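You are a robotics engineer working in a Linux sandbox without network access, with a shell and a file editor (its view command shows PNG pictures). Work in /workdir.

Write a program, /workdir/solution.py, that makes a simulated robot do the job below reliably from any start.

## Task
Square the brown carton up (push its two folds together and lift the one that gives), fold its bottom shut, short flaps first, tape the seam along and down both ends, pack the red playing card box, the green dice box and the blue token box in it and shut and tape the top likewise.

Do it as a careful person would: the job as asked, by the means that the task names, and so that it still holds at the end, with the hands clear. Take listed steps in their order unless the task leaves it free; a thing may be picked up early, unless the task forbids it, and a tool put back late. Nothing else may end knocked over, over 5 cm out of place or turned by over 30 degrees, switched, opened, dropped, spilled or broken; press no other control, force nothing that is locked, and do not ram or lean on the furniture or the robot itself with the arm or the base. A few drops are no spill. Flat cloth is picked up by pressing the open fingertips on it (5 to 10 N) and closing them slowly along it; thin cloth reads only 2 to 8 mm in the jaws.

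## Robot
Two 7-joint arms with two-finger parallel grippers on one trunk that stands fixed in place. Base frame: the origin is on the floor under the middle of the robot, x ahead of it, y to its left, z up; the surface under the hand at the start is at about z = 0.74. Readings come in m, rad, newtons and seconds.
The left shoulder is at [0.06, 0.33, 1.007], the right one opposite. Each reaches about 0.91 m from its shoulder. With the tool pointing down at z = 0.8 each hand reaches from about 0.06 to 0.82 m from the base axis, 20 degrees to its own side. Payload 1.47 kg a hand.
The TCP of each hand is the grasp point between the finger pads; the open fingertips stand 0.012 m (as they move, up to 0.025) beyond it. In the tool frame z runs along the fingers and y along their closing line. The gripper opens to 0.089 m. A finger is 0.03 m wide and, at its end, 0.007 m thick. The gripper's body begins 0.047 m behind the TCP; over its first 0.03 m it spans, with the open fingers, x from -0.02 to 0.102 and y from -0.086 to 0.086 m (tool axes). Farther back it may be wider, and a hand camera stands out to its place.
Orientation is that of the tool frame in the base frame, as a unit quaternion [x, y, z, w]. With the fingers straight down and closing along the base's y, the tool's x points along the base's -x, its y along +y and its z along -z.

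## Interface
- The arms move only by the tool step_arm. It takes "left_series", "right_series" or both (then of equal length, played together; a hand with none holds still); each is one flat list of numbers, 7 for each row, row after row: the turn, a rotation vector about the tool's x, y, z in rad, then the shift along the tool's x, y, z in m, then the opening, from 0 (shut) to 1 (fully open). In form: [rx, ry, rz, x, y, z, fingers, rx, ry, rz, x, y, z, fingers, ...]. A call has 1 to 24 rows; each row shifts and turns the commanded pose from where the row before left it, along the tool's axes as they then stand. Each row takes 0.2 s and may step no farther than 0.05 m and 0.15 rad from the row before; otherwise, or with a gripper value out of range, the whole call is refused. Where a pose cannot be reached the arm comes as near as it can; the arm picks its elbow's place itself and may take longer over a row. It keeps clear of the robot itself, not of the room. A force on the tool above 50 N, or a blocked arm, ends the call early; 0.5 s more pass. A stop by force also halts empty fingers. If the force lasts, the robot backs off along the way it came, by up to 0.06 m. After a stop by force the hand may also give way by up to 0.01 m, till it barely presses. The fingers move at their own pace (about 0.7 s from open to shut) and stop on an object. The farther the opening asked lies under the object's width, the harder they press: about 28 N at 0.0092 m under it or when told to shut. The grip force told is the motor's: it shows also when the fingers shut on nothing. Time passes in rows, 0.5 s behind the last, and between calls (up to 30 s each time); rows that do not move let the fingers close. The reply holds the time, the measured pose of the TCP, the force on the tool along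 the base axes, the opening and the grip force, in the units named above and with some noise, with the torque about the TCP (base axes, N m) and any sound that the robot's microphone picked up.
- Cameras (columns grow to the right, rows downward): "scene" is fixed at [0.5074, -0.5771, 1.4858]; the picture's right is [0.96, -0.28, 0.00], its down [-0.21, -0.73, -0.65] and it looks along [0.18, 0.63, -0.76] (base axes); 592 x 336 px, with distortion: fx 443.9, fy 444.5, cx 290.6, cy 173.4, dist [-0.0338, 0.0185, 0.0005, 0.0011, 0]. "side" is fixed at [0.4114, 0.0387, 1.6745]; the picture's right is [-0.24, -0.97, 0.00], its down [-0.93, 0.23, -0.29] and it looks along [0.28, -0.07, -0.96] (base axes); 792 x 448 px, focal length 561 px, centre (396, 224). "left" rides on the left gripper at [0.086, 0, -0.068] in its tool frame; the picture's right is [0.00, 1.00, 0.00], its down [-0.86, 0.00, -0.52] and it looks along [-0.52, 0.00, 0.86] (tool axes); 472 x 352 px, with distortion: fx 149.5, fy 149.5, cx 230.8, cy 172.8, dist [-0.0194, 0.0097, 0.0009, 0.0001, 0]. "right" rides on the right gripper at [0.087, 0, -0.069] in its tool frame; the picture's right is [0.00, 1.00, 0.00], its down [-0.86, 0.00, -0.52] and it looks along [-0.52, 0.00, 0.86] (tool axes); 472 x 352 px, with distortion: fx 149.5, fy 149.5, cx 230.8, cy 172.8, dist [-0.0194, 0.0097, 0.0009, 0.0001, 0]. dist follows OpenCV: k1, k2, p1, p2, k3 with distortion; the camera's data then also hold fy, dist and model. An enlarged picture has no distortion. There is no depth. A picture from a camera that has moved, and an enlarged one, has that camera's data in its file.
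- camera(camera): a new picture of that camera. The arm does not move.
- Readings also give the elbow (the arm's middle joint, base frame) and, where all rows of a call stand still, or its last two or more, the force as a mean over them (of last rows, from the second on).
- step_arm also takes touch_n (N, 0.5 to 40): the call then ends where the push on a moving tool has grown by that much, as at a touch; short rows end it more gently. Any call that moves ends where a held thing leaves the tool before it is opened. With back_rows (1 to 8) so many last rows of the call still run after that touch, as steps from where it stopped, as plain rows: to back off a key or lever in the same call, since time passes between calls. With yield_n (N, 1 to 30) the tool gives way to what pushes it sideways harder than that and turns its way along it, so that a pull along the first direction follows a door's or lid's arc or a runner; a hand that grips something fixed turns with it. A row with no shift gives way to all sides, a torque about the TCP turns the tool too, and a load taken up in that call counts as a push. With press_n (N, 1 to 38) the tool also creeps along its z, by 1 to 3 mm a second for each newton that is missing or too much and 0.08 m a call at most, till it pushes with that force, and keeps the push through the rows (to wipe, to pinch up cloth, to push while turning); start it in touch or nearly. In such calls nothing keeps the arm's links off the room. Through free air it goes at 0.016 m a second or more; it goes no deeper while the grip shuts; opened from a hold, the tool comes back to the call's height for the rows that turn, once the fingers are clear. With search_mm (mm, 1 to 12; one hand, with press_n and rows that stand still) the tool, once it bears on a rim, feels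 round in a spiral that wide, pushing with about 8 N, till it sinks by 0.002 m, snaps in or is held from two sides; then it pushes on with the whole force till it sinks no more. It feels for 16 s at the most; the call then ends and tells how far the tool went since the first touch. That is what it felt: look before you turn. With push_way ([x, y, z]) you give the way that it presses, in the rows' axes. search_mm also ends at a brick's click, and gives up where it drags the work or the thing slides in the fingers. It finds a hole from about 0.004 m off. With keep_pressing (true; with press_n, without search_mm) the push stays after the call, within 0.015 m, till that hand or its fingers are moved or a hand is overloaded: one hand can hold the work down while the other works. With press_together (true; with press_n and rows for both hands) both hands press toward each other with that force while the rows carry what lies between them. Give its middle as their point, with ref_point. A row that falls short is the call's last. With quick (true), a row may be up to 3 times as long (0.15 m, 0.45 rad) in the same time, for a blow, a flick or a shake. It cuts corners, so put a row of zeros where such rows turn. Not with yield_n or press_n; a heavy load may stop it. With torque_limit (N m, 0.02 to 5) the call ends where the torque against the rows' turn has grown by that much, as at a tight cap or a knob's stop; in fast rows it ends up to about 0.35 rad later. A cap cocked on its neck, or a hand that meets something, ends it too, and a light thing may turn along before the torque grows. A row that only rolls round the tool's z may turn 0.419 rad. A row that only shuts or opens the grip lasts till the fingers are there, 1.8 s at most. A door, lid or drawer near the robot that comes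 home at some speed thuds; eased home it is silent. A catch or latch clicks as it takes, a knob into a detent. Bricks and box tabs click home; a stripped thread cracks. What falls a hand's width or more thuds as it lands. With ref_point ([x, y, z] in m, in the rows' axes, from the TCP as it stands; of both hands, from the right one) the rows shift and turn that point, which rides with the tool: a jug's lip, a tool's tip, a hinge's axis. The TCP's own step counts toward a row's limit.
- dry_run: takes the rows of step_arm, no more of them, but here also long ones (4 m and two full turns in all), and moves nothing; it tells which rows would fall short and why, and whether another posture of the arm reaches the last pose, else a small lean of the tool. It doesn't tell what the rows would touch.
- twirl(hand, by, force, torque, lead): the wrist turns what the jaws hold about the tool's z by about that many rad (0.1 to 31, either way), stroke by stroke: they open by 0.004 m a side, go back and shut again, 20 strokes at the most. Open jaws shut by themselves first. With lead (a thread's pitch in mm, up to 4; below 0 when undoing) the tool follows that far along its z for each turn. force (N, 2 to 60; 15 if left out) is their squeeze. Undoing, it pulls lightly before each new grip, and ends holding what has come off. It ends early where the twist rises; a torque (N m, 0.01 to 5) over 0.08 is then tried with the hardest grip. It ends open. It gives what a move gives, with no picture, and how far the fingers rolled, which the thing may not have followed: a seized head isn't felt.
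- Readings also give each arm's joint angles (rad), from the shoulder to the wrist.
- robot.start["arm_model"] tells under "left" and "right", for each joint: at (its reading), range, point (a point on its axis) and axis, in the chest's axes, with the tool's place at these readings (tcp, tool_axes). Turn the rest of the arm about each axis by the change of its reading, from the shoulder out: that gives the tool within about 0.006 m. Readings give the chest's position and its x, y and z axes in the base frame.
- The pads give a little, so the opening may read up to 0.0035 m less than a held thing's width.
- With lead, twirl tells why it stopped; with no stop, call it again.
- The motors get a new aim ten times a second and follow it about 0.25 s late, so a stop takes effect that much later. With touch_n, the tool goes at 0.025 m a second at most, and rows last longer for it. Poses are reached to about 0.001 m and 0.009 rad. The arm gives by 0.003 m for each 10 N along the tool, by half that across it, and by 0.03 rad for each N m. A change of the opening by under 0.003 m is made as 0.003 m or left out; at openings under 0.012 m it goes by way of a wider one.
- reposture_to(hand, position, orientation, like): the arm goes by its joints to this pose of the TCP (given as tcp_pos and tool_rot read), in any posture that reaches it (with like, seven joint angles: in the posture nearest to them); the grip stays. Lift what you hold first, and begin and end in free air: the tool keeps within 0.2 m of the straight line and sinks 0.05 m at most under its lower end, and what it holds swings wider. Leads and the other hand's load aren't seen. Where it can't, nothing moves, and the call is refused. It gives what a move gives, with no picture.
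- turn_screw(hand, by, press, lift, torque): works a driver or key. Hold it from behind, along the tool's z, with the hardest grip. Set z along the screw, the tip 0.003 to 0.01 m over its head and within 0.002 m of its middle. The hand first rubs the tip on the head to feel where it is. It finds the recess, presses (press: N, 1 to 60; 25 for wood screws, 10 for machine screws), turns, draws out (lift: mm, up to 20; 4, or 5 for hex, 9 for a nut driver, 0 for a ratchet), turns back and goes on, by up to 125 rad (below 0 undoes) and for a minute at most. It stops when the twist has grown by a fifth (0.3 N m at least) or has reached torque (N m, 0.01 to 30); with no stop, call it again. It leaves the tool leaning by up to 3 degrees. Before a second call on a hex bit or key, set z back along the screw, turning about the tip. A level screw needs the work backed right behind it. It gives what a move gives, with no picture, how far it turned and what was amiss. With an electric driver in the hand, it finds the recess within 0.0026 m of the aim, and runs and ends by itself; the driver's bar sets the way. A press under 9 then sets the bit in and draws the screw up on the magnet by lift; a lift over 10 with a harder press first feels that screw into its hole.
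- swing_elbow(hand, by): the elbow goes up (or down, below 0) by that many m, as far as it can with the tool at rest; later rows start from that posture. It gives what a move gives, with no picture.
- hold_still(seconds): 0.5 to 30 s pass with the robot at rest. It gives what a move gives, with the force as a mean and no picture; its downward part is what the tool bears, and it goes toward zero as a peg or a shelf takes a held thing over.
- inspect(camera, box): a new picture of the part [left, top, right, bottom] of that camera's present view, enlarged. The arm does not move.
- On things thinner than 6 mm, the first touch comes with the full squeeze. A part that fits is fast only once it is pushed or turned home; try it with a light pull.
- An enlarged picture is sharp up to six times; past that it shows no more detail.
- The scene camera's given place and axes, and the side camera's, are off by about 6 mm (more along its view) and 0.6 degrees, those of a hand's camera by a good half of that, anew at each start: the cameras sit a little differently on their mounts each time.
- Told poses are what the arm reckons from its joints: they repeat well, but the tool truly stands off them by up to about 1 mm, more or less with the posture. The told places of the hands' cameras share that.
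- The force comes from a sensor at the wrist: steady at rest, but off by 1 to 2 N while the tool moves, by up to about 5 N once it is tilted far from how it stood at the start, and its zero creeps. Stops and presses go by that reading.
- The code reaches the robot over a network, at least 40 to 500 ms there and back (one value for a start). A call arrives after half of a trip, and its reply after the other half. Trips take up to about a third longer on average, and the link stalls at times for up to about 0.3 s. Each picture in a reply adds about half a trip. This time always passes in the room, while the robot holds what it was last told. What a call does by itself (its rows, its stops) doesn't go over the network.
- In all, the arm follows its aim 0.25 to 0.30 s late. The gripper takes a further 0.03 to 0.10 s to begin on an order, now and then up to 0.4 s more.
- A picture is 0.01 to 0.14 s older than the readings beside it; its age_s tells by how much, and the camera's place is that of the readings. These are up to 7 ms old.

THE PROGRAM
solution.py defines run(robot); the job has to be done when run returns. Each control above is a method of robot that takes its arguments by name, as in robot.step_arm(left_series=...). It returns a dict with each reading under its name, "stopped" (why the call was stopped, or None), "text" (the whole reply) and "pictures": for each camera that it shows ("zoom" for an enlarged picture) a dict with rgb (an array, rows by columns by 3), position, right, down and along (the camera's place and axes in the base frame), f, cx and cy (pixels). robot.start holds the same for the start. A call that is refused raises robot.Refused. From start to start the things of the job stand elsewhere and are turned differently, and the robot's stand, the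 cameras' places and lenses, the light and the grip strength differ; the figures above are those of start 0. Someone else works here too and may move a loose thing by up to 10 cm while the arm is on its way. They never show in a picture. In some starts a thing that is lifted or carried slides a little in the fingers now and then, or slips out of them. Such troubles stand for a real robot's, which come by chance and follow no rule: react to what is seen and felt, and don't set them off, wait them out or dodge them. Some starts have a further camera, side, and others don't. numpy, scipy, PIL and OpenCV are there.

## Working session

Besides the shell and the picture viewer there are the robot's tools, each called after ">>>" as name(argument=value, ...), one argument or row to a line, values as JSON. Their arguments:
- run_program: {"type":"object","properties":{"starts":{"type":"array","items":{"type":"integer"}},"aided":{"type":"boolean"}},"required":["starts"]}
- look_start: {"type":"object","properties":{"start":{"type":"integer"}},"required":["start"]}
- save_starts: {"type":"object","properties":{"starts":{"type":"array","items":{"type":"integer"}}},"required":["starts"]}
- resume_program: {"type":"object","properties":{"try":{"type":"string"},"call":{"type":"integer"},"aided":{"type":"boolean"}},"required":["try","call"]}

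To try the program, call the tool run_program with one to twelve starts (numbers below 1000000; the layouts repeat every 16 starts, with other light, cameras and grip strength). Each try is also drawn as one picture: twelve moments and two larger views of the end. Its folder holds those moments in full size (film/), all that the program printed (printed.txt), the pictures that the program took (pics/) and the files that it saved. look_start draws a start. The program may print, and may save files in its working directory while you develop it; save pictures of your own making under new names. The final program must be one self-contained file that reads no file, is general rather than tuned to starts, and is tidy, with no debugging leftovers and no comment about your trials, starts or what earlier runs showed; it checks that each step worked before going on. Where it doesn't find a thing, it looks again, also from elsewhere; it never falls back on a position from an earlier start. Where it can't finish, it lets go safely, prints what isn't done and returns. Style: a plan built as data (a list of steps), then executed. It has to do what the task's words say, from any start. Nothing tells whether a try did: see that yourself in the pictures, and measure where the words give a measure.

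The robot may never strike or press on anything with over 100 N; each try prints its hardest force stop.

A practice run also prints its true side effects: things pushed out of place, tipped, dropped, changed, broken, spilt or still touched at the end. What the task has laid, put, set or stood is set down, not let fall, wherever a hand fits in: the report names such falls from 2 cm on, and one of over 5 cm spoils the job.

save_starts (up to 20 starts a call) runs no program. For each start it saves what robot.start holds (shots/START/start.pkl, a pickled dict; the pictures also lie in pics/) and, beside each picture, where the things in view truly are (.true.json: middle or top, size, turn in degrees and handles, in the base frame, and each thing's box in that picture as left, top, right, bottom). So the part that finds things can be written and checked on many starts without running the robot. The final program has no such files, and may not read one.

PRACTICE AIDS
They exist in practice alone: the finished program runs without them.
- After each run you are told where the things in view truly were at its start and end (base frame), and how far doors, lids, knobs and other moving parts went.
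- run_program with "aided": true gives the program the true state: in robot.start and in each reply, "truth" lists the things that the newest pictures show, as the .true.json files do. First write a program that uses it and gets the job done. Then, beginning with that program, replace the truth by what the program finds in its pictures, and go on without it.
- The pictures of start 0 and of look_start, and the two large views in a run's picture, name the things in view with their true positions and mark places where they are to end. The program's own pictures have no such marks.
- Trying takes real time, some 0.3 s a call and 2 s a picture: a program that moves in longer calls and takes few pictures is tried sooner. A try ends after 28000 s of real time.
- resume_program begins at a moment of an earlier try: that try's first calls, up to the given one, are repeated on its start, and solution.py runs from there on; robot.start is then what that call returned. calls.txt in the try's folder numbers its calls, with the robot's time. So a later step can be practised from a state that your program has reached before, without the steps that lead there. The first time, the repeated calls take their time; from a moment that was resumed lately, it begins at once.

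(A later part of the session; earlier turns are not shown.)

```bash
cd /workdir; cat src/e_rig.py src/f_paths.py
```

```text
# ---------------------------------------------------------------------------- the robot

class Rig:
    """The robot: it takes its hands along paths of poses, and pictures with their cameras."""

    def __init__(self, robot):
        self.robot = robot
        self.troubles = (Failure, robot.Refused, ValueError)
        self.reading = dict(robot.start)
        self.arms = {hand: Arm(hand, robot.start["arm_model"][hand], np.array(robot.start["chest position"])) for hand in HANDS}
        self.aim = {hand: self.measured(hand, 1.0) for hand in HANDS}
        self.lens = {hand: View.of(robot.start["pictures"][hand]).placed(pose.rot.T, -pose.pos @ pose.rot)
                     for hand, pose in self.aim.items()}
        self.mount_error = {hand: np.zeros(6) for hand in HANDS}
        self.zero = {hand: np.zeros(3) for hand in HANDS}
        self.holding = dict.fromkeys(HANDS)
        self.sounds = []
        self.obstacles = list  # gives the blocks that the arms keep away from

    def call(self, name, **arguments):
        reply = getattr(self.robot, name)(**arguments)
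        self.reading.update(reply)
        for line in re.findall(r"heard: (.*)", reply["text"]):
            self.sounds += re.findall(r"\w+", line)
        return reply

    def measured(self, hand, grip=None):
        rot = Rotation.from_quat(self.reading[hand + "_tool_rot"]).as_matrix()
        return Pose(np.array(self.reading[hand + "_tcp_pos"]), rot, self.aim[hand].grip if grip is None else grip)

    def force(self, hand):
        return self.reading[hand + "_wrist_force"] - self.zero[hand]

    def tare(self, *hands):
        self.zero.update({hand: np.array(self.reading[hand + "_wrist_force"]) for hand in hands})

    def width(self, hand):
        return self.reading[hand + "_gripper_width"]

    def joints(self, hand):
        return np.array(self.reading[hand + "_joint angles"])

    def move(self, step=0.04, turn=0.13, rest=0, touch=None, **ways):
        """Takes hands through their poses, in time with each other. True where a touch ended the move."""
        ways = {hand: way if isinstance(way, list) else [way] for hand, way in ways.items()}
        return self.play({hand: path + path[-1:] * rest for hand, path in subdivided(self.aim, ways, step, turn).items()}, touch)

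    def play(self, paths, touch):
        arguments = {"touch_n": touch} if touch else {}
        while any(paths.values()):
            for hand, path in paths.items():
                rows = []
                for pose in path[:24]:
                    last, self.aim[hand] = self.aim[hand], pose
                    rows += [*turn_vector(last.rot.T @ pose.rot), *(pose.pos - last.pos) @ last.rot, pose.grip]
                arguments[hand + "_series"] = [float(number) for number in rows]
            reply = self.call("step_arm", **arguments)
            stop = reply["stopped"]
            if stop or "out of reach" in reply["text"]:
                self.aim.update({hand: self.measured(hand) for hand in paths})
                if not stop:
                    raise Failure("a hand cannot reach its place")
                if "held thing left" not in stop:
                    if touch and "as much as was asked" in stop:
                        return True
                    raise Failure("the arm was stopped: " + stop)
                self.check_holds()
                row = re.search(r"row (\d+)", stop)
                done = int(row.group(1)) if row else 24
                return self.move(step=0.02, touch=touch, **{hand: path[done:] or path[-1:] for hand, path in paths.items()})
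            self.check_holds()
            paths = {hand: path[24:] for hand, path in paths.items()}
        return False

    def check_holds(self):
        for hand, name in self.holding.items():
            if name and self.width(hand) < self.aim[hand].grip * FULL_OPENING + 0.0015:
                self.holding[hand] = None
                raise Failure(f"the {TITLES[name]} is not between the fingers")

    def shift(self, hand, by, **options):
        return self.move(**{hand: self.aim[hand].moved(by)}, **options)

    def bear(self, poses_at, gaps, force, deepest):
        """Narrows a gap for each hand in `poses_at(gap)` until they push with a force. Returns these gaps."""
        outward = {hand: unit(pose.pos - poses_at(0)[hand].pos) for hand, pose in poses_at(0.01).items()}
        gaps, give, last = np.broadcast_to(gaps, len(outward)), 0.00045, None
        for _ in range(10):
            self.move(step=0.004, rest=2, **{hand: poses_at(gap)[hand] for hand, gap in zip(outward, gaps)})
            missing = force - np.array([self.force(hand) @ way for hand, way in outward.items()])
            if abs(missing.mean()) < 1.5:
                return gaps
            if gaps.max() <= deepest and missing.mean() > 0:
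                break
            if last and missing.mean() * last < 0:
                give /= 1 - missing.mean() / last
            gaps, last = np.maximum(gaps - np.clip(missing * give, -0.005, 0.005), deepest), missing.mean()
        raise Failure("the hands do not meet what they should press on")

    def grip(self, **openings):
        self.move(**{hand: self.aim[hand].opened(grip) for hand, grip in openings.items()})

    def seize(self, hand, name, grip):
        self.holding[hand] = name
        self.grip(**{hand: grip})

    def lower(self, hand, pose, opening):
        """Lowers what a hand holds until it bears, which it should do near a pose, and opens the fingers."""
        self.move(step=0.004, touch=3, **{hand: pose.moved(-0.008 * Z)})
        if self.aim[hand].pos[2] > pose.pos[2] + 0.018:
            raise Failure(f"the {TITLES[self.holding[hand]]} meets something on its way down")
        self.holding[hand] = None
        self.grip(**{hand: opening})

    def back_off(self, hands):
        """Takes hands off what they press on and up into free air. They keep only what they are meant to hold."""
        self.settle(*hands)
        poses = {}
        for hand in hands:
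            pose, force = self.aim[hand], np.maximum(self.force(hand), (-np.inf, -np.inf, 0))
            caught = not self.holding[hand] and self.width(hand) > pose.grip * FULL_OPENING + 0.002
            poses[hand] = pose.moved(0.015 * force / max(np.linalg.norm(force), 5)).opened(1.0 if caught else pose.grip)
        self.move(step=0.004, **poses)
        self.rise(FREE_AIR, hands, step=0.015)

    def settle(self, *hands):
        """In free air: takes the measured pose as the start of the next move, which then makes up for any drift."""
        self.aim.update({hand: self.measured(hand) for hand in hands})

    def approach(self, elbow=(-12, 70), **ways):
        """In free air: takes hands to the first poses of their ways, in postures from which the arms follow the rest with ease."""
        for hand, way in ways.items():
            free = FREE_AIR
            if self.holding[hand] == "gun":
                free += GUN_HANG
                self.ease_elbow(hand, way, elbow)
            arm, joints = self.arms[hand], self.joints(hand)
            high = arm.lifted(way[0] if len(ways) == 1 else way[0]._replace(pos=self.aim[hand].pos), free)
            effort = partial(arm.effort, elbow=elbow, obstacles=self.obstacles())
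            direct, anew = (subdivided({hand: start}, {hand: lead + way}, 0.08, 0.25)[hand]
                            for start, lead in ((self.aim[hand], arm.way_round(self.aim[hand], way[0])), (high, [])))
            options = [(effort(joints, direct), ())]
            if options[0][0] > 2:
                options += [(2 + effort(start, anew) + 0.15 * np.sum((start - joints)[:6] ** 2), tuple(start))
                            for swivel in np.linspace(elbow[0], elbow[1] - 10, 5) for start in arm.postures(high, swivel)]
            cost, start = min(options)
            if cost == np.inf:
                raise Failure("a hand cannot reach its place")
            if start:
                self.rise(free, ways)
                self.reposture(hand, high, np.array(start))
        self.move(**{hand: self.arms[hand].way_round(self.aim[hand], way[0]) for hand, way in ways.items()})
        self.settle(*ways)

    def ease_elbow(self, hand, way, elbow):
        """In free air: swings the elbow to where the arm follows a way with most ease, the hand staying where it is."""
        arm, pose = self.arms[hand], self.aim[hand]
        path = subdivided({hand: pose}, {hand: way}, 0.08, 0.25)[hand]
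        swung = [arm.solve(self.joints(hand), pose, swivel) for swivel in range(*elbow, 5)]
        best = min([self.joints(hand)] + [each for each in swung if each is not None and arm.room(each).min() > 0.12],
                   key=lambda each: arm.effort(each, path, elbow, self.obstacles()))
        if np.abs(best - self.joints(hand)).max() > 0.1:
            self.reposture(hand, pose, best)

    def reposture(self, hand, pose, joints):
        """Goes to a pose by the joints, if need be in stages."""
        arm = self.arms[hand]
        start = self.joints(hand)
        for parts in (1, 2, 4):
            try:
                for share in np.arange(1, parts + 1) / parts:
                    like = start + share * (joints - start)
                    pos, rot = (pose.pos, pose.rot) if share == 1 else arm.forward(like)[:2]
                    pos = np.r_[pos[:2], max(pos[2], min(pose.pos[2], self.aim[hand].pos[2]))]
                    stop = self.call("reposture_to", hand=hand, position=pos.tolist(), like=like.tolist(),
                                     orientation=Rotation.from_matrix(rot).as_quat().tolist())["stopped"]
                    self.settle(hand)
                    if stop:
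                        raise Failure("the arm was stopped: " + stop)
                return
            except self.robot.Refused:
                start = self.joints(hand)
        raise Failure("the arm finds no way to its next posture")

    def rise(self, height, hands=HANDS, **options):
        """Takes hands straight up to a height over the table, if they are lower."""
        low = {hand: self.arms[hand].lifted(self.aim[hand], height) for hand in hands if self.aim[hand].pos[2] < TABLE + height - 0.01}
        if low:
            self.move(**low, **options)

    def picture(self, hand, points=None, margin=0.0):
        """A new picture from a hand's camera, enlarged to show the given points with a margin around them."""
        poses = {each: self.measured(each, self.width(each) / FULL_OPENING) for each in HANDS}
        lens = self.lens[hand].placed(poses[hand].rot, poses[hand].pos)
        low, high = np.zeros(2), lens.size
        if points is not None:
            pixels = lens.project(np.concatenate([points + margin * way for way in (X, Y, -X, -Y)]))
            low = np.clip(pixels.min(0) - 4, 0, lens.size - 60)
            high = np.clip(pixels.max(0) + 4, low + 60, lens.size)
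        view = View.of(self.call("inspect", camera=hand, box=[int(edge) for edge in (*low, *high)])["pictures"]["zoom"])
        view.in_the_way = [block for pose in poses.values() for block in hand_blocks(pose)[1:]]
        return corrected(view, poses[hand], self.mount_error[hand])


# ---------------------------------------------------------------------------- poses at the carton

def series(pairs):
    """Pairs of poses, one after the other, as a list for each hand."""
    return {hand: [pair[hand] for pair in pairs] for hand in HANDS}


def raised(pair, by):
    return {hand: pose.moved(by * Z) for hand, pose in pair.items()}


def over_end(place, hand, tilt):
    """A hand that leans out over its end of the carton, its camera on the right."""
    return leaning(SIDE[hand] * place.along, tilt, place.along)


def beside(place, height):
    """Both hands open above the carton's ends, their cameras looking at it."""
    return {"left": Pose(place.at(-0.17, -0.04, height), leaning(-place.along, 15, heading(35)), 1.0),
            "right": Pose(place.at(0.15, 0, height), leaning(place.along, 15), 1.0)}


def fingering(arm, point, gap):
    """Shut fingertips on top of a point, the hand leaning toward its shoulder as far as reach demands."""
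    back = (arm.shoulder - point) * (1, 1, 0)
    tilt = np.interp(np.linalg.norm(back), (0.55, 0.7, 0.86), (0, 18, 50))
    return touching(point, Z, leaning(unit(back), tilt, SIDE[arm.hand] * np.cross(Z, back)), 0.0, gap)


def on_flat(rig, flat, spots, gap):
    points = {hand: flat.at(along, 0, np.interp(along, (-0.17, -0.03), (0.007, 0.012))) for hand, along in zip(HANDS, spots)}
    return {hand: fingering(rig.arms[hand], point, gap) for hand, point in points.items()}


def at_fold(base, hand, along, height, tilt):
    """The inner corner of the shut fingertips at a point, measured from the middle of the wall that lies on the table."""
    rot = leaning(SIDE[hand] * base.along, tilt)
    return Pose(base.at(along, 0, height) - rot @ (-0.015, 0, tip_length(0)), rot, 0.0)


def on_folds(base, square, gaps):
    """The left hand behind the fold that stays and the right hand on the one that rises, with the walls opened to an angle."""
    tilt, (left, right) = np.interp(square, (45, 90), (5, 27)), np.broadcast_to(gaps, 2)
    rise = max(WIDTH * sin(square) + np.interp(square, (30, 90, 120), (0.0015, -0.0015, 0.0015)), 0.006)
    return {"left": at_fold(base, "left", -LENGTH / 2 - 1.2 * left, 0.033 * sin(tilt) - 0.0008, tilt),
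            "right": at_fold(base, "right", LENGTH / 2 + WIDTH * cos(square) + 0.9 * right, rise, np.interp(square, (22, 75), (8, 0)))}


def clamping(place, height, rolled, hold, gap, grip=0.35):
    """Both hands on the carton's ends, `hold` (toward the robot, up) off its middle, its top rolled away by an angle.

    The right hand turns the carton with its spread fingers; one corner of the left fingertips is the pivot.
    """
    spin = turn_matrix(-np.radians(rolled) * place.along)
    middle = place.at(height=height) + spin @ (hold[1] * Z - hold[0] * place.across)
    wrist = spin @ (Z * cos(45) - place.across * sin(45))
    return {"left": touching(middle - END * place.along, -place.along, leaning(-place.along, 42, heading(place.yaw + 130)), 0.0, gap),
            "right": touching(middle + END * place.along, place.along, tool_axes(-place.along * cos(51) - wrist * sin(51), -wrist), grip, gap)}


def on_flap(hinge, out, fold, reach, rot, gap, face=1):
    """Shut fingertips on the outer face (or the inner one, -1) of a flap that is folded in by an angle."""
    if fold * face < 0:  # it leans toward the fingers and meets them with its edge
        fold, reach, gap = 0, reach - 1.2 * FLAP * (1 - cos(fold)), gap + FLAP * abs(sin(fold))
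    return touching(hinge + reach * (Z * cos(fold) - out * sin(fold)), face * (out * cos(fold) + Z * sin(fold)),
                    rot, 0.0, BOARD / 2 + gap)


def on_short_flaps(place, stance, folds, gap=0.0, reach=0.04):
    return {hand: on_flap(place.at(side * (END - BOARD / 2), 0, MIDDLE[stance] + SHORT_HINGE), side * place.along,
                          fold, reach, over_end(place, hand, np.interp(fold, (130, 178), (20, 3.5))), gap)
            for (hand, side), fold in zip(SIDE.items(), np.broadcast_to(folds, 2))}


def on_long_flaps(place, stance, folds, gap=0.0, reach=0.04, face=1, tilt=32):
    """The left hand on the near flap and the right hand on the far one."""
    return {hand: on_flap(place.at(0.018 * side, side * (FLANK - BOARD / 2), MIDDLE[stance] + LONG_HINGE), side * place.across,
                          fold, reach, over_end(place, hand, tilt), gap, face)
            for (hand, side), fold in zip(SIDE.items(), np.broadcast_to(folds, 2))}


def on_lid(place, stance, along, across, bearing, tilt, grip, gap):
    """The left hand's fingertips on the shut flaps, the wrist tilted to the left and turned to the far side by a bearing."""
    return touching(place.at(along, across, MIDDLE[stance] + LID), Z, leaning(heading(place.yaw + 180 - bearing), tilt, Z), grip, gap)


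def on_gun(place, lift=0.0, grip=0.55):
    """The right hand on the handle of the lying gun, tilted so that the handle's tail bears against its body."""
    return Pose(place.at(-0.055, GUN_HANDLE[1], GUN_MIDDLE + 0.0025 + lift), leaning(-place.along, 46, place.along), grip)


def carrying(held, origin, axes):
    """The hand's pose that gives a held thing an origin and axes."""
    rot = axes @ held.rot.T
    return Pose(origin - rot @ held.pos, rot, held.grip)


def taping(place, stance, held, along, height, lean, facing=0.0, push=0.0):
    """The right hand with the gun's roller at a point over the lid, the handle leaning the way it goes, to the left.

    The pose allows for the arm's give under a push on a surface that faces up (0), right (90) or left (-90).
    """
    nose = -Z * cos(lean) + place.along * sin(lean)
    axes = np.column_stack([nose, np.cross(nose, place.across), -place.across])
    force = -push * (Z * cos(facing) + place.along * sin(facing))
    swing = place.along * cos(lean - 10) + Z * sin(lean - 10)
    give = force * (0.0008, 0.0008, 0.0004) + 0.0012 * swing * (swing @ force)
    return carrying(held, place.at(along, 0, MIDDLE[stance] + LID + height) + give - axes @ GUN_ROLLER, axes)


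GUN_GRASP = on_gun(Place(0, 0, 0))
GUN_HELD = Pose((TABLE * Z - GUN_GRASP.pos) @ GUN_GRASP.rot, GUN_GRASP.rot.T, 0.0)


def gun_way(gun, carton, stance):
    """From above the gun's place to beside the carton: the hand rolls half round, which turns the gun nose down."""
    ready = taping(carton.shifted(END + 0.12, 0, -20), stance, GUN_HELD, 0, 0.05, 5)
    lifted = on_gun(gun, ready.pos[2] - TABLE - 0.12)
    lean = turn_vector(ready.rot @ turn_matrix(np.pi * Z) @ lifted.rot.T)
    return [Pose(lifted.pos + share * (ready.pos - lifted.pos), turn_matrix(share * lean) @ lifted.rot @ turn_matrix(-share * np.pi * Z), 0.0)
            for share in np.linspace(0, 1, 9)]


class Grasp(NamedTuple):
    """How a hand holds a box: which way its fingers close, its tilt about that line, how far off the middle, and its turn in the carton."""
    hand: str
    turn: float
    tilt: float
    offset: float
    turn_inside: float

    def pose(self, colour, place, lift=0.0, margin=0.0):
        """The hand at a box that stands `lift` above the table, with a margin between each finger and the box."""
        place, size = place.shifted(turn=self.turn), BOXES[colour]
        grip = min((size[int(self.turn) // 90 % 2] + 2 * margin) / FULL_OPENING, 1.0)
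        rot = leaning(place.across, self.tilt)
        tips = place.at(0, self.offset, lift + max(size[2] - 0.016, 0.005 + 0.015 * abs(sin(self.tilt))))
        return Pose(tips - rot[:, 2] * tip_length(0.63), rot, grip)


SEAM_HOLD = (-0.06, 0.0, 0, 36)      # along, across, bearing and tilt of the left hand: on both flaps,
SIDE_HOLD = (-0.062, 0.061, 25, 50)  # and out of the gun's way
```

```bash
cd /workdir; cat src/b_shapes.py src/d_survey.py
```

```text
# ---------------------------------------------------------------------------- the things

BOARD = 0.0035                    # the carton: its board's thickness,
LENGTH, WIDTH = 0.2, 0.14         # its inside,
LONG_HINGE, SHORT_HINGE = 0.0455, 0.041  # the flaps' hinges above its middle,
FLAP = 0.071                      # and the flaps' length
END, FLANK = LENGTH / 2 + BOARD, WIDTH / 2 + BOARD  # its outer faces from its middle
LID = LONG_HINGE + BOARD / 2
MIDDLE = {"lying": FLANK, "on flaps": LONG_HINGE + FLAP, "upright": LID}  # the height of its middle in each stance

BOXES = {"red": (0.058, 0.089, 0.020), "green": (0.052, 0.055, 0.036), "blue": (0.055, 0.070, 0.032)}
TITLES = {"carton": "carton", "gun": "tape gun", "red": "red playing card box", "green": "green dice box", "blue": "blue token box"}

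GUN_MIDDLE = 0.029                # the gun as it lies, its nose toward +x
GUN_HANDLE = np.array([-0.089, -0.0165, GUN_MIDDLE])
GUN_ROLL = np.array([0.036, 0.010, GUN_MIDDLE])
GUN_ROLLER = np.array([0.1415, -0.0505, GUN_MIDDLE])
ROLLER_RADIUS = 0.012


class Block(NamedTuple):
    """A cuboid. With rings, a drum that shows these circles (radius, height) in place of its edges."""
    centre: np.ndarray
    half: tuple
    axes: np.ndarray = np.eye(3)
    rings: tuple = ()

    def placed(self, rot, shift):
        return self._replace(centre=rot @ self.centre + shift, axes=rot @ self.axes)

    def outline(self, spacing):
        """Points on the edges and the edges' directions, in the block's own axes."""
        points, tangents = [], []
        for radius, height in self.rings:
            for angle in np.arange(0, 360, np.degrees(spacing / radius)):
                points.append(radius * heading(angle) + height * Z)
                tangents.append(heading(angle + 90))
        for axis in range(0 if self.rings else 3):
            count = int(2 * self.half[axis] / spacing)
            for share, one, other in itertools.product((np.arange(count) + 0.5) / max(count, 1), (-1, 1), (-1, 1)):
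                points.append(np.roll([2 * share - 1, one, other], axis) * self.half)
                tangents.append(np.eye(3)[axis])
        return np.reshape(points, (-1, 3)), np.reshape(tangents, (-1, 3))

    def gap(self, points):
        """How far points are outside the block; below zero inside."""
        beyond = np.abs((points - self.centre) @ self.axes) - self.half
        return np.linalg.norm(np.maximum(beyond, 0), axis=-1) + np.minimum(beyond.max(-1), 0)

    def hides(self, points, eye):
        """Which points lie behind or in the block, as seen from an eye."""
        start = (points - self.centre) @ self.axes
        ray = (eye - points) @ self.axes + 1e-9
        half = np.array(self.half) - 0.0004
        near, far = (-half - start) / ray, (half - start) / ray
        return np.maximum(np.minimum(near, far).max(-1), 0) < np.minimum(np.maximum(near, far).min(-1), 1)


def stood(blocks, place):
    return [block.placed(place.axes, place.at()) for block in blocks]


def carton_blocks(stance, square=90.0, upper=(0, 0, 0, 0), lower=0):
    """The four walls, the upper flaps and the lower ones, each in the order near, right, far, left."""
    slant = WIDTH * heading(square)
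    corners = np.array([0 * X, LENGTH * X, LENGTH * X + slant, slant]) - (LENGTH * X + slant) / 2
    walls, flaps = [], {1: [], -1: []}
    for index, (start, end) in enumerate(zip(corners, np.roll(corners, -1, 0))):
        along, half = unit(end - start), np.linalg.norm(end - start) / 2
        out, hinge = np.cross(along, Z), (LONG_HINGE, SHORT_HINGE)[index % 2]
        middle = (start + end + out * BOARD) / 2
        walls.append(Block(middle, (half, BOARD / 2, hinge), np.column_stack([along, out, Z])))
        for way, fold in ((1, upper[index]), (-1, lower)):
            reach = way * Z * cos(fold) - out * sin(fold)
            flaps[way].append(Block(middle + way * hinge * Z + reach * FLAP / 2, (half - 0.003, BOARD / 2, FLAP / 2),
                                    np.column_stack([along, np.cross(along, reach), reach])))
    blocks = walls + flaps[1] + flaps[-1]
    if stance == "lying":
        return [block.placed(np.column_stack([X, Z, -Y]), (slant[1] / 2 + BOARD) * Z) for block in blocks]
    return [block.placed(np.eye(3), MIDDLE[stance] * Z) for block in blocks]


def tape_blocks(stance):
    return [Block((MIDDLE[stance] + LID - 0.03) * Z, (END + 0.0005, 0.024, 0.0305))]


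def box_blocks(colour, lift):
    half = np.array(BOXES[colour]) / 2
    return [Block((lift + half[2]) * Z, tuple(half))]


def gun_blocks():
    return [Block(GUN_HANDLE, (0.064, 0.0102, 0.013)),
            Block(GUN_ROLL, (0.042, 0.042, 0.024), rings=((0.054, 0.024), (0.036, 0.024))),
            Block(GUN_ROLLER, (0.009, 0.009, 0.025), rings=((ROLLER_RADIUS, 0.025),))]


def leaflet_blocks():
    """The leaning leaflet behind the work, from the middle of its foot."""
    return [Block(np.array([0.065, 0, 0.13]), (0.01, 0.215, 0.145), turn_matrix(np.radians(23) * Y)),
            Block(np.array([0.14, 0, 0.1]), (0.06, 0.215, 0.1))]


def hand_blocks(pose):
    """The room that a hand takes: its camera, its body, the wrist, and the fingers with their knuckles."""
    spread, tip = pose.grip * FULL_OPENING / 2, tip_length(pose.grip)
    parts = [((0.089, 0, -0.085), (0.014, 0.013, 0.017)), ((0, 0, -0.098), (0.031, 0.05, 0.052)),
             ((-0.045, 0, -0.102), (0.012, 0.03, 0.019)), ((0, 0, -0.22), (0.038, 0.038, 0.07))]
    for side in (-1, 1):
        parts += [((0, side * (spread + 0.0063), tip - 0.025), (0.0158, 0.007, 0.026)),
                  ((0, side * (spread + 0.014), tip - 0.053), (0.018, 0.016, 0.009)),
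                  ((0, side * (spread + 0.019), tip - 0.078), (0.02, 0.025, 0.018))]
    return [Block(np.array(centre), half).placed(pose.rot, pose.pos) for centre, half in parts]


def edge_points(blocks, spacing=0.005):
    return np.concatenate([block.centre + block.outline(spacing)[0] @ block.axes.T for block in blocks])


@lru_cache
def hand_points(grip):
    return edge_points(hand_blocks(Pose(np.zeros(3), np.eye(3), grip)))


def clearance(points, blocks):
    return min((block.gap(points).min() for block in blocks), default=1.0)


def hand_room(pose, blocks):
    return clearance(hand_points(round(pose.grip, 2)) @ pose.rot.T + pose.pos, blocks)


# ---------------------------------------------------------------------------- the view from above

CELL = 0.004
REDNESS, BROWNNESS = np.array([0, 1, -1]), np.array([0, 1, 1])


class Look(NamedTuple):
    """How a thing looks from above: the hues that it has, how much of them at least, its height, its patches and its symmetry."""
    hues: tuple
    contrast: float
    height: float
    patches: tuple
    period: float


LOOKS = {"carton": Look([-REDNESS], 0.25, 0.01, [(0, 0, 0.17, 0.114)], 180),
         "gun": Look([REDNESS, (0, 2, 0)], 0.6, 0.045, [(*GUN_HANDLE[:2], 0.064, 0.0105), (*GUN_ROLL[:2], 0.031, 0.031)], 360),
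         **{colour: Look(hues, contrast, 0.6 * BOXES[colour][2], [(0, 0, BOXES[colour][0] / 2, BOXES[colour][1] / 2)], 180)
            for colour, hues, contrast in (("red", [REDNESS, (0, 2, 0)], 0.65), ("green", [-REDNESS, (0, -1.5, 0)], 0.55),
                                           ("blue", [(0, -0.4, -1), (0, 0, -1.4)], 0.45))}}


def level_grid(place, reach, height):
    offsets = np.arange(-round(reach / CELL), round(reach / CELL) + 1) * CELL
    return place.at(height=height) + offsets[:, None, None] * place.along + offsets[None, :, None] * place.across


def hue_map(view, grid, hues, blocks=()):
    """The least of some hues over a grid of points, and where the view shows the grid, away from some blocks."""
    seen = view.shows(grid, [block._replace(half=np.add(block.half, 0.012)) for block in blocks])
    tones = view.tones_at(grid)
    cast = np.median(tones[seen] @ REDNESS) if seen.any() else 0  # neither wood nor grey has a redness of its own
    return np.float32(((tones - cast * REDNESS / 2) @ np.transpose(hues)).min(-1) * seen), np.float32(seen)


def standing_out(maps, inside, around):
    """For each point of some hue maps, by how much a patch there exceeds its surroundings, as far as both are seen."""
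    kernels = [np.float32(part / part.sum()) for part in (inside, around)]
    total, count = 0, 0
    for values, seen in maps:
        (inner, inner_seen), (outer, outer_seen) = (
            [cv2.filter2D(image, -1, kernel, borderType=cv2.BORDER_CONSTANT) for image in (values, seen)] for kernel in kernels)
        weight = np.minimum(inner_seen, outer_seen) ** 2
        total = total + weight * (inner / (inner_seen + 1e-3) - outer / (outer_seen + 1e-3))
        count = count + weight
    return np.maximum(total / np.maximum(count, 0.8), 0)


def spot(views, look, guess, reach, blocks=()):
    """The place within reach of a guess where all of a thing's patches stand out best, and by what share of its contrast."""
    size = max(np.hypot(abs(x) + a, abs(y) + b) for x, y, a, b in look.patches) + 0.02
    grid = level_grid(guess._replace(yaw=0), reach + size, look.height)
    maps = [hue_map(view, grid, look.hues, blocks) for view in views]
    maps = [(np.clip(values / look.contrast, 0, 1), seen) for values, seen in maps]
    within = np.linalg.norm(grid - guess.at(height=look.height), axis=-1) < reach + 0.02
    best = (0, guess)
    for yaw in np.arange(0, look.period, 10):
        local = Place(0, 0, yaw).local(level_grid(Place(0, 0, 0), size, 0))
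        outside = np.array([np.maximum(abs(local[..., 0] - x) - a, abs(local[..., 1] - y) - b) for x, y, a, b in look.patches])
        around = (outside.min(0) > 0.003) & (outside.min(0) < 0.02)
        scores = np.prod([standing_out(maps, part < 0, around) for part in outside], 0) ** (1 / len(outside)) * within
        if scores.max() > best[0]:
            best = scores.max(), Place(*grid.reshape(-1, 3)[scores.argmax(), :2], yaw)
    return best[::-1]


def border(views, start, reach, span, slide, rise):
    """The middle of the clearest straight border ahead of a place at which wood begins (rise 1) or ends (rise -1)."""
    best = (-np.inf, start)
    ahead, aside = np.arange(0, reach, CELL), np.arange(-span / 2 - slide, span / 2 + slide, 2 * CELL)
    for turn in np.arange(-24, 25, 2):
        place = start.shifted(turn=turn)
        grid = place.at() + ahead[:, None, None] * place.along + aside[None, :, None] * place.across
        total, count = 0, 0
        for values, seen in (hue_map(view, grid, [BROWNNESS]) for view in views):
            both = seen[4:] * seen[:-4]
            total = total + np.clip(rise * (values[4:] - values[:-4]), -0.4, 0.4) * both
            count = count + both
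        scores = uniform_filter(total / np.maximum(count, 1), (3, int(span / 2 / CELL)), mode="constant")
        row, column = np.unravel_index(scores.argmax(), scores.shape)
        best = max(best, (scores.max(), place.shifted(ahead[row + 2], aside[column])))
    return best[::-1]
```

```bash
cd /workdir; ls runs | tail -12; ls runs/059_start10 runs/059_start10/film | head -80; sed -n 112,135p runs/059_start10/calls.txt | cut -c1-400; tail -30 runs/059_start10/log.txt | cut -c1-260
```

```text
055_start8
056_start1
056_start3
056_start4
056_start5
057_start4
058_start4
059_start10
059_start11
059_start14
059_start4
059_start6
runs/059_start10:
0.st
1.st
2.st
3.st
4.st
5.st
6.st
7.st
8.st
calls.txt
film
film.png
log.txt
pics
printed.txt
shot_0014_mount.pkl
shot_0019_gun.pkl
shot_0020_red.pkl
shot_0021_green.pkl
shot_0022_blue.pkl
shot_0025_carton.pkl
shot_0028_carton.pkl
shot_0036_carton.pkl
shot_0039_carton.pkl
shot_0059_carton.pkl
shot_0061_gun.pkl
shot_0062_red.pkl
shot_0063_green.pkl
shot_0065_blue.pkl
shot_0068_carton.pkl
shot_0072_carton.pkl
shot_0084_carton.pkl
shot_0087_carton.pkl
shot_0096_carton.pkl
shot_0099_carton.pkl
shot_0107_carton.pkl
shot_0112_gun.pkl
shot_0114_gun.pkl
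shot_0124_gun.pkl
shot_0129_gun.pkl
shot_0130_gun.pkl
shot_0134_gun.pkl
shot_0135_gun.pkl
shot_0139_gun.pkl
shot_0140_gun.pkl
shot_0146_gun.pkl
shot_0151_gun.pkl
shot_0152_gun.pkl
shot_0156_gun.pkl
shot_0157_gun.pkl
shot_0161_gun.pkl
shot_0162_gun.pkl
shot_0167_gun.pkl
shot_0172_gun.pkl
shot_0173_gun.pkl
shot_0177_gun.pkl
shot_0178_gun.pkl
shot_0182_gun.pkl
shot_0183_gun.pkl
solution.py

runs/059_start10/film:
00_0s.png
01_29s.png
02_55s.png
03_76s.png
04_100s.png
05_137s.png
06_176s.png
07_223s.png
08_298s.png
09_368s.png
10_499s.png
11_617s.png
112 230.3 s inspect
113 232.2 s step_arm
114 232.5 s inspect
115 236.6 s step_arm
116 238.0 s step_arm
117 240.8 s step_arm
118 245.2 s step_arm
119 246.2 s step_arm
120 247.5 s step_arm
121 252.0 s step_arm
122 253.8 s step_arm
123 254.0 s inspect
124 254.8 s inspect
125 257.4 s step_arm
126 262.3 s step_arm
127 262.5 s inspect
128 262.8 s inspect
129 270.5 s inspect
130 278.8 s inspect
131 282.1 s step_arm
132 282.3 s inspect
133 282.6 s inspect
134 298.0 s inspect
135 314.4 s inspect
143 t376 take_gun>approach R F[0.3 0.2 0.5] w48.6/0 e0.2 sw42 q[-0.1  0.6 -0.9] 
144 t377 take_gun R F[0.3 0.1 0.2] w48.6/0 e0.9 sw44 q[-0.1  0.3 -1. ] 
146 SIGHT gun False [ 0.59  -0.603 15.485] err 115.8 133.6 -85.5
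147 t381 take_gun>seek>overviews R F[ 0.1  0.8 -0.1] w48.6/0 e0.4 sw42 q[-0.   0.7 -0.9] 
148 t386 take_gun>seek>overviews L F[ 0.8  1.1 -0.7] w88.6/0 e0.6 sw3 q[-0.   1.5  2.2] R F[ 0.1 -0.2  0.4] w88.9/0 e0.3 sw2 q[-0.   1.5  1.1] 
151 SIGHT gun False [  0.49  -0.83 260.  ] err 14.0 -94.0 159.0
152 SIGHT gun False [  0.478   0.058 110.   ] err 2.0 794.0 9.0
153 t407 take_gun>seek>overviews L F[ 0.5  1.  -0.8] w88.6/0 e1.8 sw4 q[-0.1  1.6  2. ] R F[ 0.3 -0.1  0.7] w88.9/0 e1.0 sw-4 q[0.1 1.5 1.4] 
156 SIGHT gun False [  0.494  -0.834 260.   ] err ?
157 SIGHT gun False [  0.486   0.334 280.   ] err ?
158 t445 take_gun>seek>overviews L F[ 0.7  1.  -0.9] w88.6/0 e2.1 sw5 q[-0.1  1.5  2.5] R F[ 0.4 -0.1  0.6] w88.9/0 e0.8 sw0 q[-0.   1.5  0.8] 
161 SIGHT gun False [  0.49   -0.834 260.   ] err 16.0 -99.0 159.0
162 SIGHT gun False [  0.486   0.334 280.   ] err 10.0 1068.0 179.0
162 TROUBLE Failure('not found: tape gun') seek:1204<take_gun:1591
163 t494 let_go>let_go>back_off L F[ 0.6  1.  -0.7] w88.6/0 e1.3 sw5 q[-0.1  1.5  2.5] R F[ 0.5 -0.2  0.6] w88.9/0 e0.6 sw-0 q[0.  1.5 0.8] 
164 t499 take_gun>approach R F[0.2 0.3 0. ] w48.6/0 e0.7 sw39 q[ 0.1  0.6 -1. ] 
165 t502 take_gun R F[0.3 0.2 0.2] w48.6/0 e1.4 sw41 q[-0.   0.3 -1.1] 
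167 SIGHT gun False [ 0.59  -0.603 15.485] err 116.8 130.6 -85.5
168 t506 take_gun>seek>overviews R F[0.4 0.2 0.1] w48.6/0 e1.1 sw39 q[ 0.   0.7 -0.9] 
169 t511 take_gun>seek>overviews L F[ 0.9  1.2 -0.8] w88.6/0 e1.2 sw2 q[-0.   1.5  2.2] R F[ 0.4 -0.3  0.3] w88.9/0 e1.0 sw2 q[-0.   1.5  1.1] 
172 SIGHT gun False [  0.486  -0.826 260.   ] err 13.0 -93.0 159.0
173 SIGHT gun False [  0.486   0.03  270.   ] err 13.0 763.0 169.0
174 t531 take_gun>seek>overviews L F[ 0.6  1.  -0.4] w88.6/0 e1.5 sw4 q[-0.1  1.6  2. ] R F[ 0.6 -0.1  0.7] w88.9/0 e1.4 sw-3 q[0.  1.5 1.4] 
177 SIGHT gun False [  0.486  -0.834 260.   ] err ?
178 SIGHT gun False [  0.486   0.338 280.   ] err ?
179 t567 take_gun>seek>overviews L F[ 1.2  1.4 -0.5] w88.6/0 e0.9 sw5 q[-0.1  1.5  2.5] R F[0.3 0.1 0.8] w88.9/0 e1.7 sw0 q[0.  1.5 0.8] 
182 SIGHT gun False [  0.486  -0.83  260.   ] err 11.0 -98.0 159.0
183 SIGHT gun False [  0.486   0.338 280.   ] err 12.0 1070.0 179.0
183 TROUBLE Failure('not found: tape gun') seek:1204<take_gun:1591
184 t617 let_go>let_go>back_off L F[ 1.1  1.1 -0.7] w88.6/0 e0.5 sw5 q[-0.1  1.5  2.5] R F[ 0.6 -0.1  0.4] w88.9/0 e0.9 sw-0 q[0.  1.5 0.8] 
```

```bash
cd /workdir; cat dev/harness.py; cat dev/build.py; cat dev/t_show.py
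```

```text
import pickle, os, sys, time, glob, traceback
np.set_printoptions(precision=4, suppress=True, linewidth=170)
TRUTH={}; SEEN={}; COUNT=[0]; VIEWS=[]; BENCH=[None]; LOG=open('log.txt','w'); BRIEF=[]
def log(*a): print(COUNT[0],*a,file=LOG); LOG.flush()
def _note(r):
    for t in r.get('truth') or []:
        k=t['name'].replace('brown carton ',''); TRUTH[k]=t; SEEN[k]=COUNT[0]
_call=Rig.call
def _where():
    fs=[f for f in traceback.extract_stack() if f.name not in('_where','_call2','play','move','call','<module>','shift','grip','run','perform','<lambda>','<listcomp>','_picture2','picture','wrapped') and f.filename==_call.__code__.co_filename]
    return '>'.join(f.name for f in fs[:3])+''
def _call2(s,name,**a):
    try: r=_call(s,name,**a)
    except s.robot.Refused as e: log('REFUSED',name,str(e)[:200]); COUNT[0]+=int(CFG.get('refcount',0)); raise
    COUNT[0]+=1; _note(r)
    if name!='inspect':
        extra=[l for l in r['text'].split('\n') if not l.startswith(('t:','left_','right_','chest','left joints','right joints','stops so far'))]
        hs=[h for h in HANDS if h+'_series' in a or a.get('hand')==h]
        log('t%.0f'%r['t'],_where(),*['%s F%s w%.1f/%.0f e%.1f sw%.0f q%s'%(h[0].upper(),np.round(s.force(h),1),1e3*s.width(h),r[h+'_grasp_force'],1e3*np.linalg.norm(s.measured(h).pos-s.aim[h].pos),s.arms[h].swivel(s.joints(h)),np.round(s.joints(h)[4:],1)) for h in hs],('TEXT '+' | '.join(extra)[:260]) if extra else '')
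    return r
Rig.call=_call2
_picture=Rig.picture
def _picture2(s,hand,*a,**k):
    v=_picture(s,hand,*a,**k); v.pose=s.measured(hand); v.hand=hand; VIEWS.append(v); del VIEWS[:-8]; return v
Rig.picture=_picture2
def plain(o):
    if isinstance(o,(Pose,Place,Block,Fit,Grasp)): return ('@',type(o).__name__,[plain(x) for x in o])
    if isinstance(o,(Rig,Bench,Arm,View)): return ('@@',type(o).__name__,{k:plain(v) for k,v in o.__dict__.items() if k not in('robot','tones','unhidden','obstacles','troubles')})
    if isinstance(o,dict): return {k:plain(v) for k,v in o.items() if k not in('pictures','truth')}
    if isinstance(o,list) or type(o) is tuple and any(isinstance(x,Place) for x in o): return [plain(v) for v in o]
    return o
def rich(o):
    if isinstance(o,tuple) and len(o)==3 and isinstance(o[0],str) and o[0]=='@': return globals()[o[1]](*[rich(x) for x in o[2]])
    if isinstance(o,tuple) and len(o)==3 and isinstance(o[0],str) and o[0]=='@@':
        x=object.__new__(globals()[o[1]]); x.__dict__.update(rich(o[2])); return x
    if isinstance(o,dict): return {k:rich(v) for k,v in o.items()}
    if isinstance(o,list): return [rich(v) for v in o]
    return o
def fresh(n=2): return {k:t for k,t in TRUTH.items() if SEEN[k]>COUNT[0]-n}
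def keep(tag,views,**more):
    b=BENCH[0]
    pickle.dump(plain(dict(tag=tag,views=list(views),truth=fresh(len(views)),T=fresh(len(views)),bench={k:v for k,v in b.__dict__.items() if k!='rig'},**more)),open('shot_%04d_%s.pkl'%(COUNT[0],tag),'wb'))
exec(open('/workdir/dev/truth.py').read())
_fit=Bench.fit_carton
def _fit2(s,views,reach,turn,choices):
    t=time.process_time(); f=_fit(s,views,reach,turn,choices); keep('carton',views,args=[reach,turn,choices],fit=f)
    log('FIT',s.stance,'n%d'%len(views),'at',np.round(f.place,3),'sup %.2f'%f.support,dict(zip(choices,np.round(f.angles).astype(int).tolist())),carton_error(fresh(len(views)),s,f),'%.1fs'%(time.process_time()-t)); return f
Bench.fit_carton=_fit2
_sight=Bench.sight
def _sight2(s,name,*a,**k):
    r=_sight(s,name,*a,**k); keep(name,VIEWS[-1:]); T=fresh(1).get(NAMES[name])
    log('SIGHT',name,r,np.round(s.places[name],3),'err',err(s.places[name],Place(*T['centre'][:2],T['yaw']),360 if name=='gun' else 180) if T else '?'); return r
Bench.sight=_sight2
def _sig(r): return np.r_[r['t']/100,r['left_tcp_pos'],r['right_tcp_pos']]
def run(robot):
    first=0; t0=time.time()
    if robot.start['t']>0.5:
        fs=glob.glob('/workdir/dev/st/*.st'); f=min(fs,key=lambda f:(round(np.linalg.norm(np.array(os.path.basename(f)[:-3].split('_'),float)-_sig(robot.start)),3),-os.path.getmtime(f)))
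        f='/workdir/runs/'+CFG['state']+'.st' if 'state' in CFG else f
        bench,first,COUNT[0],tr=pickle.load(open(f,'rb')); bench=rich(bench); bench.rig.robot=robot; bench.rig.troubles=(Failure,robot.Refused); bench.packed=bench.packed if isinstance(bench.packed,dict) else {c:SEATS[c][1] for c in bench.packed}; bench.rig.reading.update(robot.start); TRUTH.update(tr); SEEN.update(dict.fromkeys(tr,-9))
        log('resumed',os.path.basename(f),_sig(robot.start))
        for o,n in((bench,Bench(bench.rig)),):
            for k,v in n.__dict__.items(): o.__dict__.setdefault(k,v)
        bench.rig.obstacles=partial(bench.blocks,'carton','leaflet')
    else: bench=Bench(Rig(robot))
    BENCH[0]=bench; _note(robot.start)
    globals()['ATTEMPTS']=int(CFG.get('tries',ATTEMPTS))
    try:
        for i in range(first,len(PLAN)+1):
            pickle.dump((plain(bench),i,COUNT[0],TRUTH),open('/workdir/dev/st/'+'_'.join('%.4f'%x for x in _sig(bench.rig.reading))+'.st','wb'))
            pickle.dump((plain(bench),i,COUNT[0],TRUTH),open('%d.st'%i,'wb'))
            BRIEF.append('%d@%d'%(i,COUNT[0]))
            if i>=int(CFG.get('stop',len(PLAN))): break
            log('=====',i,PLAN[i].title)
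            if not perform(bench,PLAN[i]): print('GAVE UP',i,PLAN[i].title); break
        if 'after' in globals(): after(bench)
    except Exception: print('CRASH',repr(sys.exc_info()[1])[:200],*['%s:%d'%(f.name,f.lineno) for f in traceback.extract_tb(sys.exc_info()[2])])
    print(' '.join(BRIEF),'t %.0f real %.0f'%(bench.rig.reading['t'],time.time()-t0))
_inhand=Bench.in_hand
def _inhand2(s,hand,grasped):
    name=s.rig.holding[hand]; r=None
    try: r=_inhand(s,hand,grasped); return r
    finally:
        p=s.rig.measured(hand); keep('held'+name,VIEWS[-1:],grasped=grasped); T=fresh(1).get(NAMES[name])
        if r is not None:
            c=p.pos+p.rot@(r.pos+r.rot@((GUN_MIDDLE if name=='gun' else BOXES[name][2]/2)*Z))
            log('HELD',name,'slip',np.round(1e3*(grasped.rot@r.pos+grasped.pos-TABLE*Z),1),np.round(np.degrees(turn_vector(grasped.rot@r.rot)),1),'err',np.round(1e3*(c-T['centre']),1) if T else '?')
Bench.in_hand=_inhand2

_cg=choose_grasp
def choose_grasp(b,c):
    r=_cg(b,c); log('GRASP',c,'%.1f'%r[0],r[1] and '%s way %d tilt %d off %.3f in %d'%r[1]); return r

_letgo=let_go
def let_go(b):
    log('TROUBLE',repr(sys.exc_info()[1]),'<'.join('%s:%d'%(f.name,f.lineno) for f in traceback.extract_tb(sys.exc_info()[2])[:0:-1])); _letgo(b)
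_ct=seam_is_taped
def seam_is_taped(b):
    r=_ct(b); keep('tape',VIEWS[-2:]); log('SEAM',r); return r
_me=mount_errors
def mount_errors(shots,outline):
    r=_me(shots,outline); keep('mount',[s[2] for s in shots],fits=[s[3] for s in shots]); log('MOUNT',*[np.round(1e3*r[h],1) for h in HANDS]); return r
"""usage: build.py [final] | [scratch.py] [key=value ...]   -> /workdir/solution.py"""
import sys,glob
src=''.join(open(f).read() for f in sorted(glob.glob('/workdir/src/*.py')))
args=sys.argv[1:]
if args!=['final']:
    cfg=dict(a.split('=',1) for a in args if '=' in a)
    src+='\n\nCFG=%r\n'%cfg+open('/workdir/dev/harness.py').read()
    for a in args:
        if '=' not in a: src+='\n'+open('/workdir/dev/'+a).read()
open('/workdir/solution.py','w').write(src); compile(src,'solution.py','exec')
from off import *
ims=[]
for f in [f for p in sys.argv[1:] for f in shots(p)]:
    d=load(f); b=d['bench']; v=d['views'][0]; name=d['tag']
    o=Outline(lambda:b.shape(name),spacing=0.005)
    im=draw(v,o,b.places[name]); k=460/max(im.shape[:2]); im=cv2.resize(im,None,fx=k,fy=k,interpolation=cv2.INTER_AREA)
    cv2.putText(im,f.split('runs/')[1][4:-4].replace('/shot',''),(5,15),0,.5,(0,0,255)); ims.append(im)
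mont(ims,3)
```

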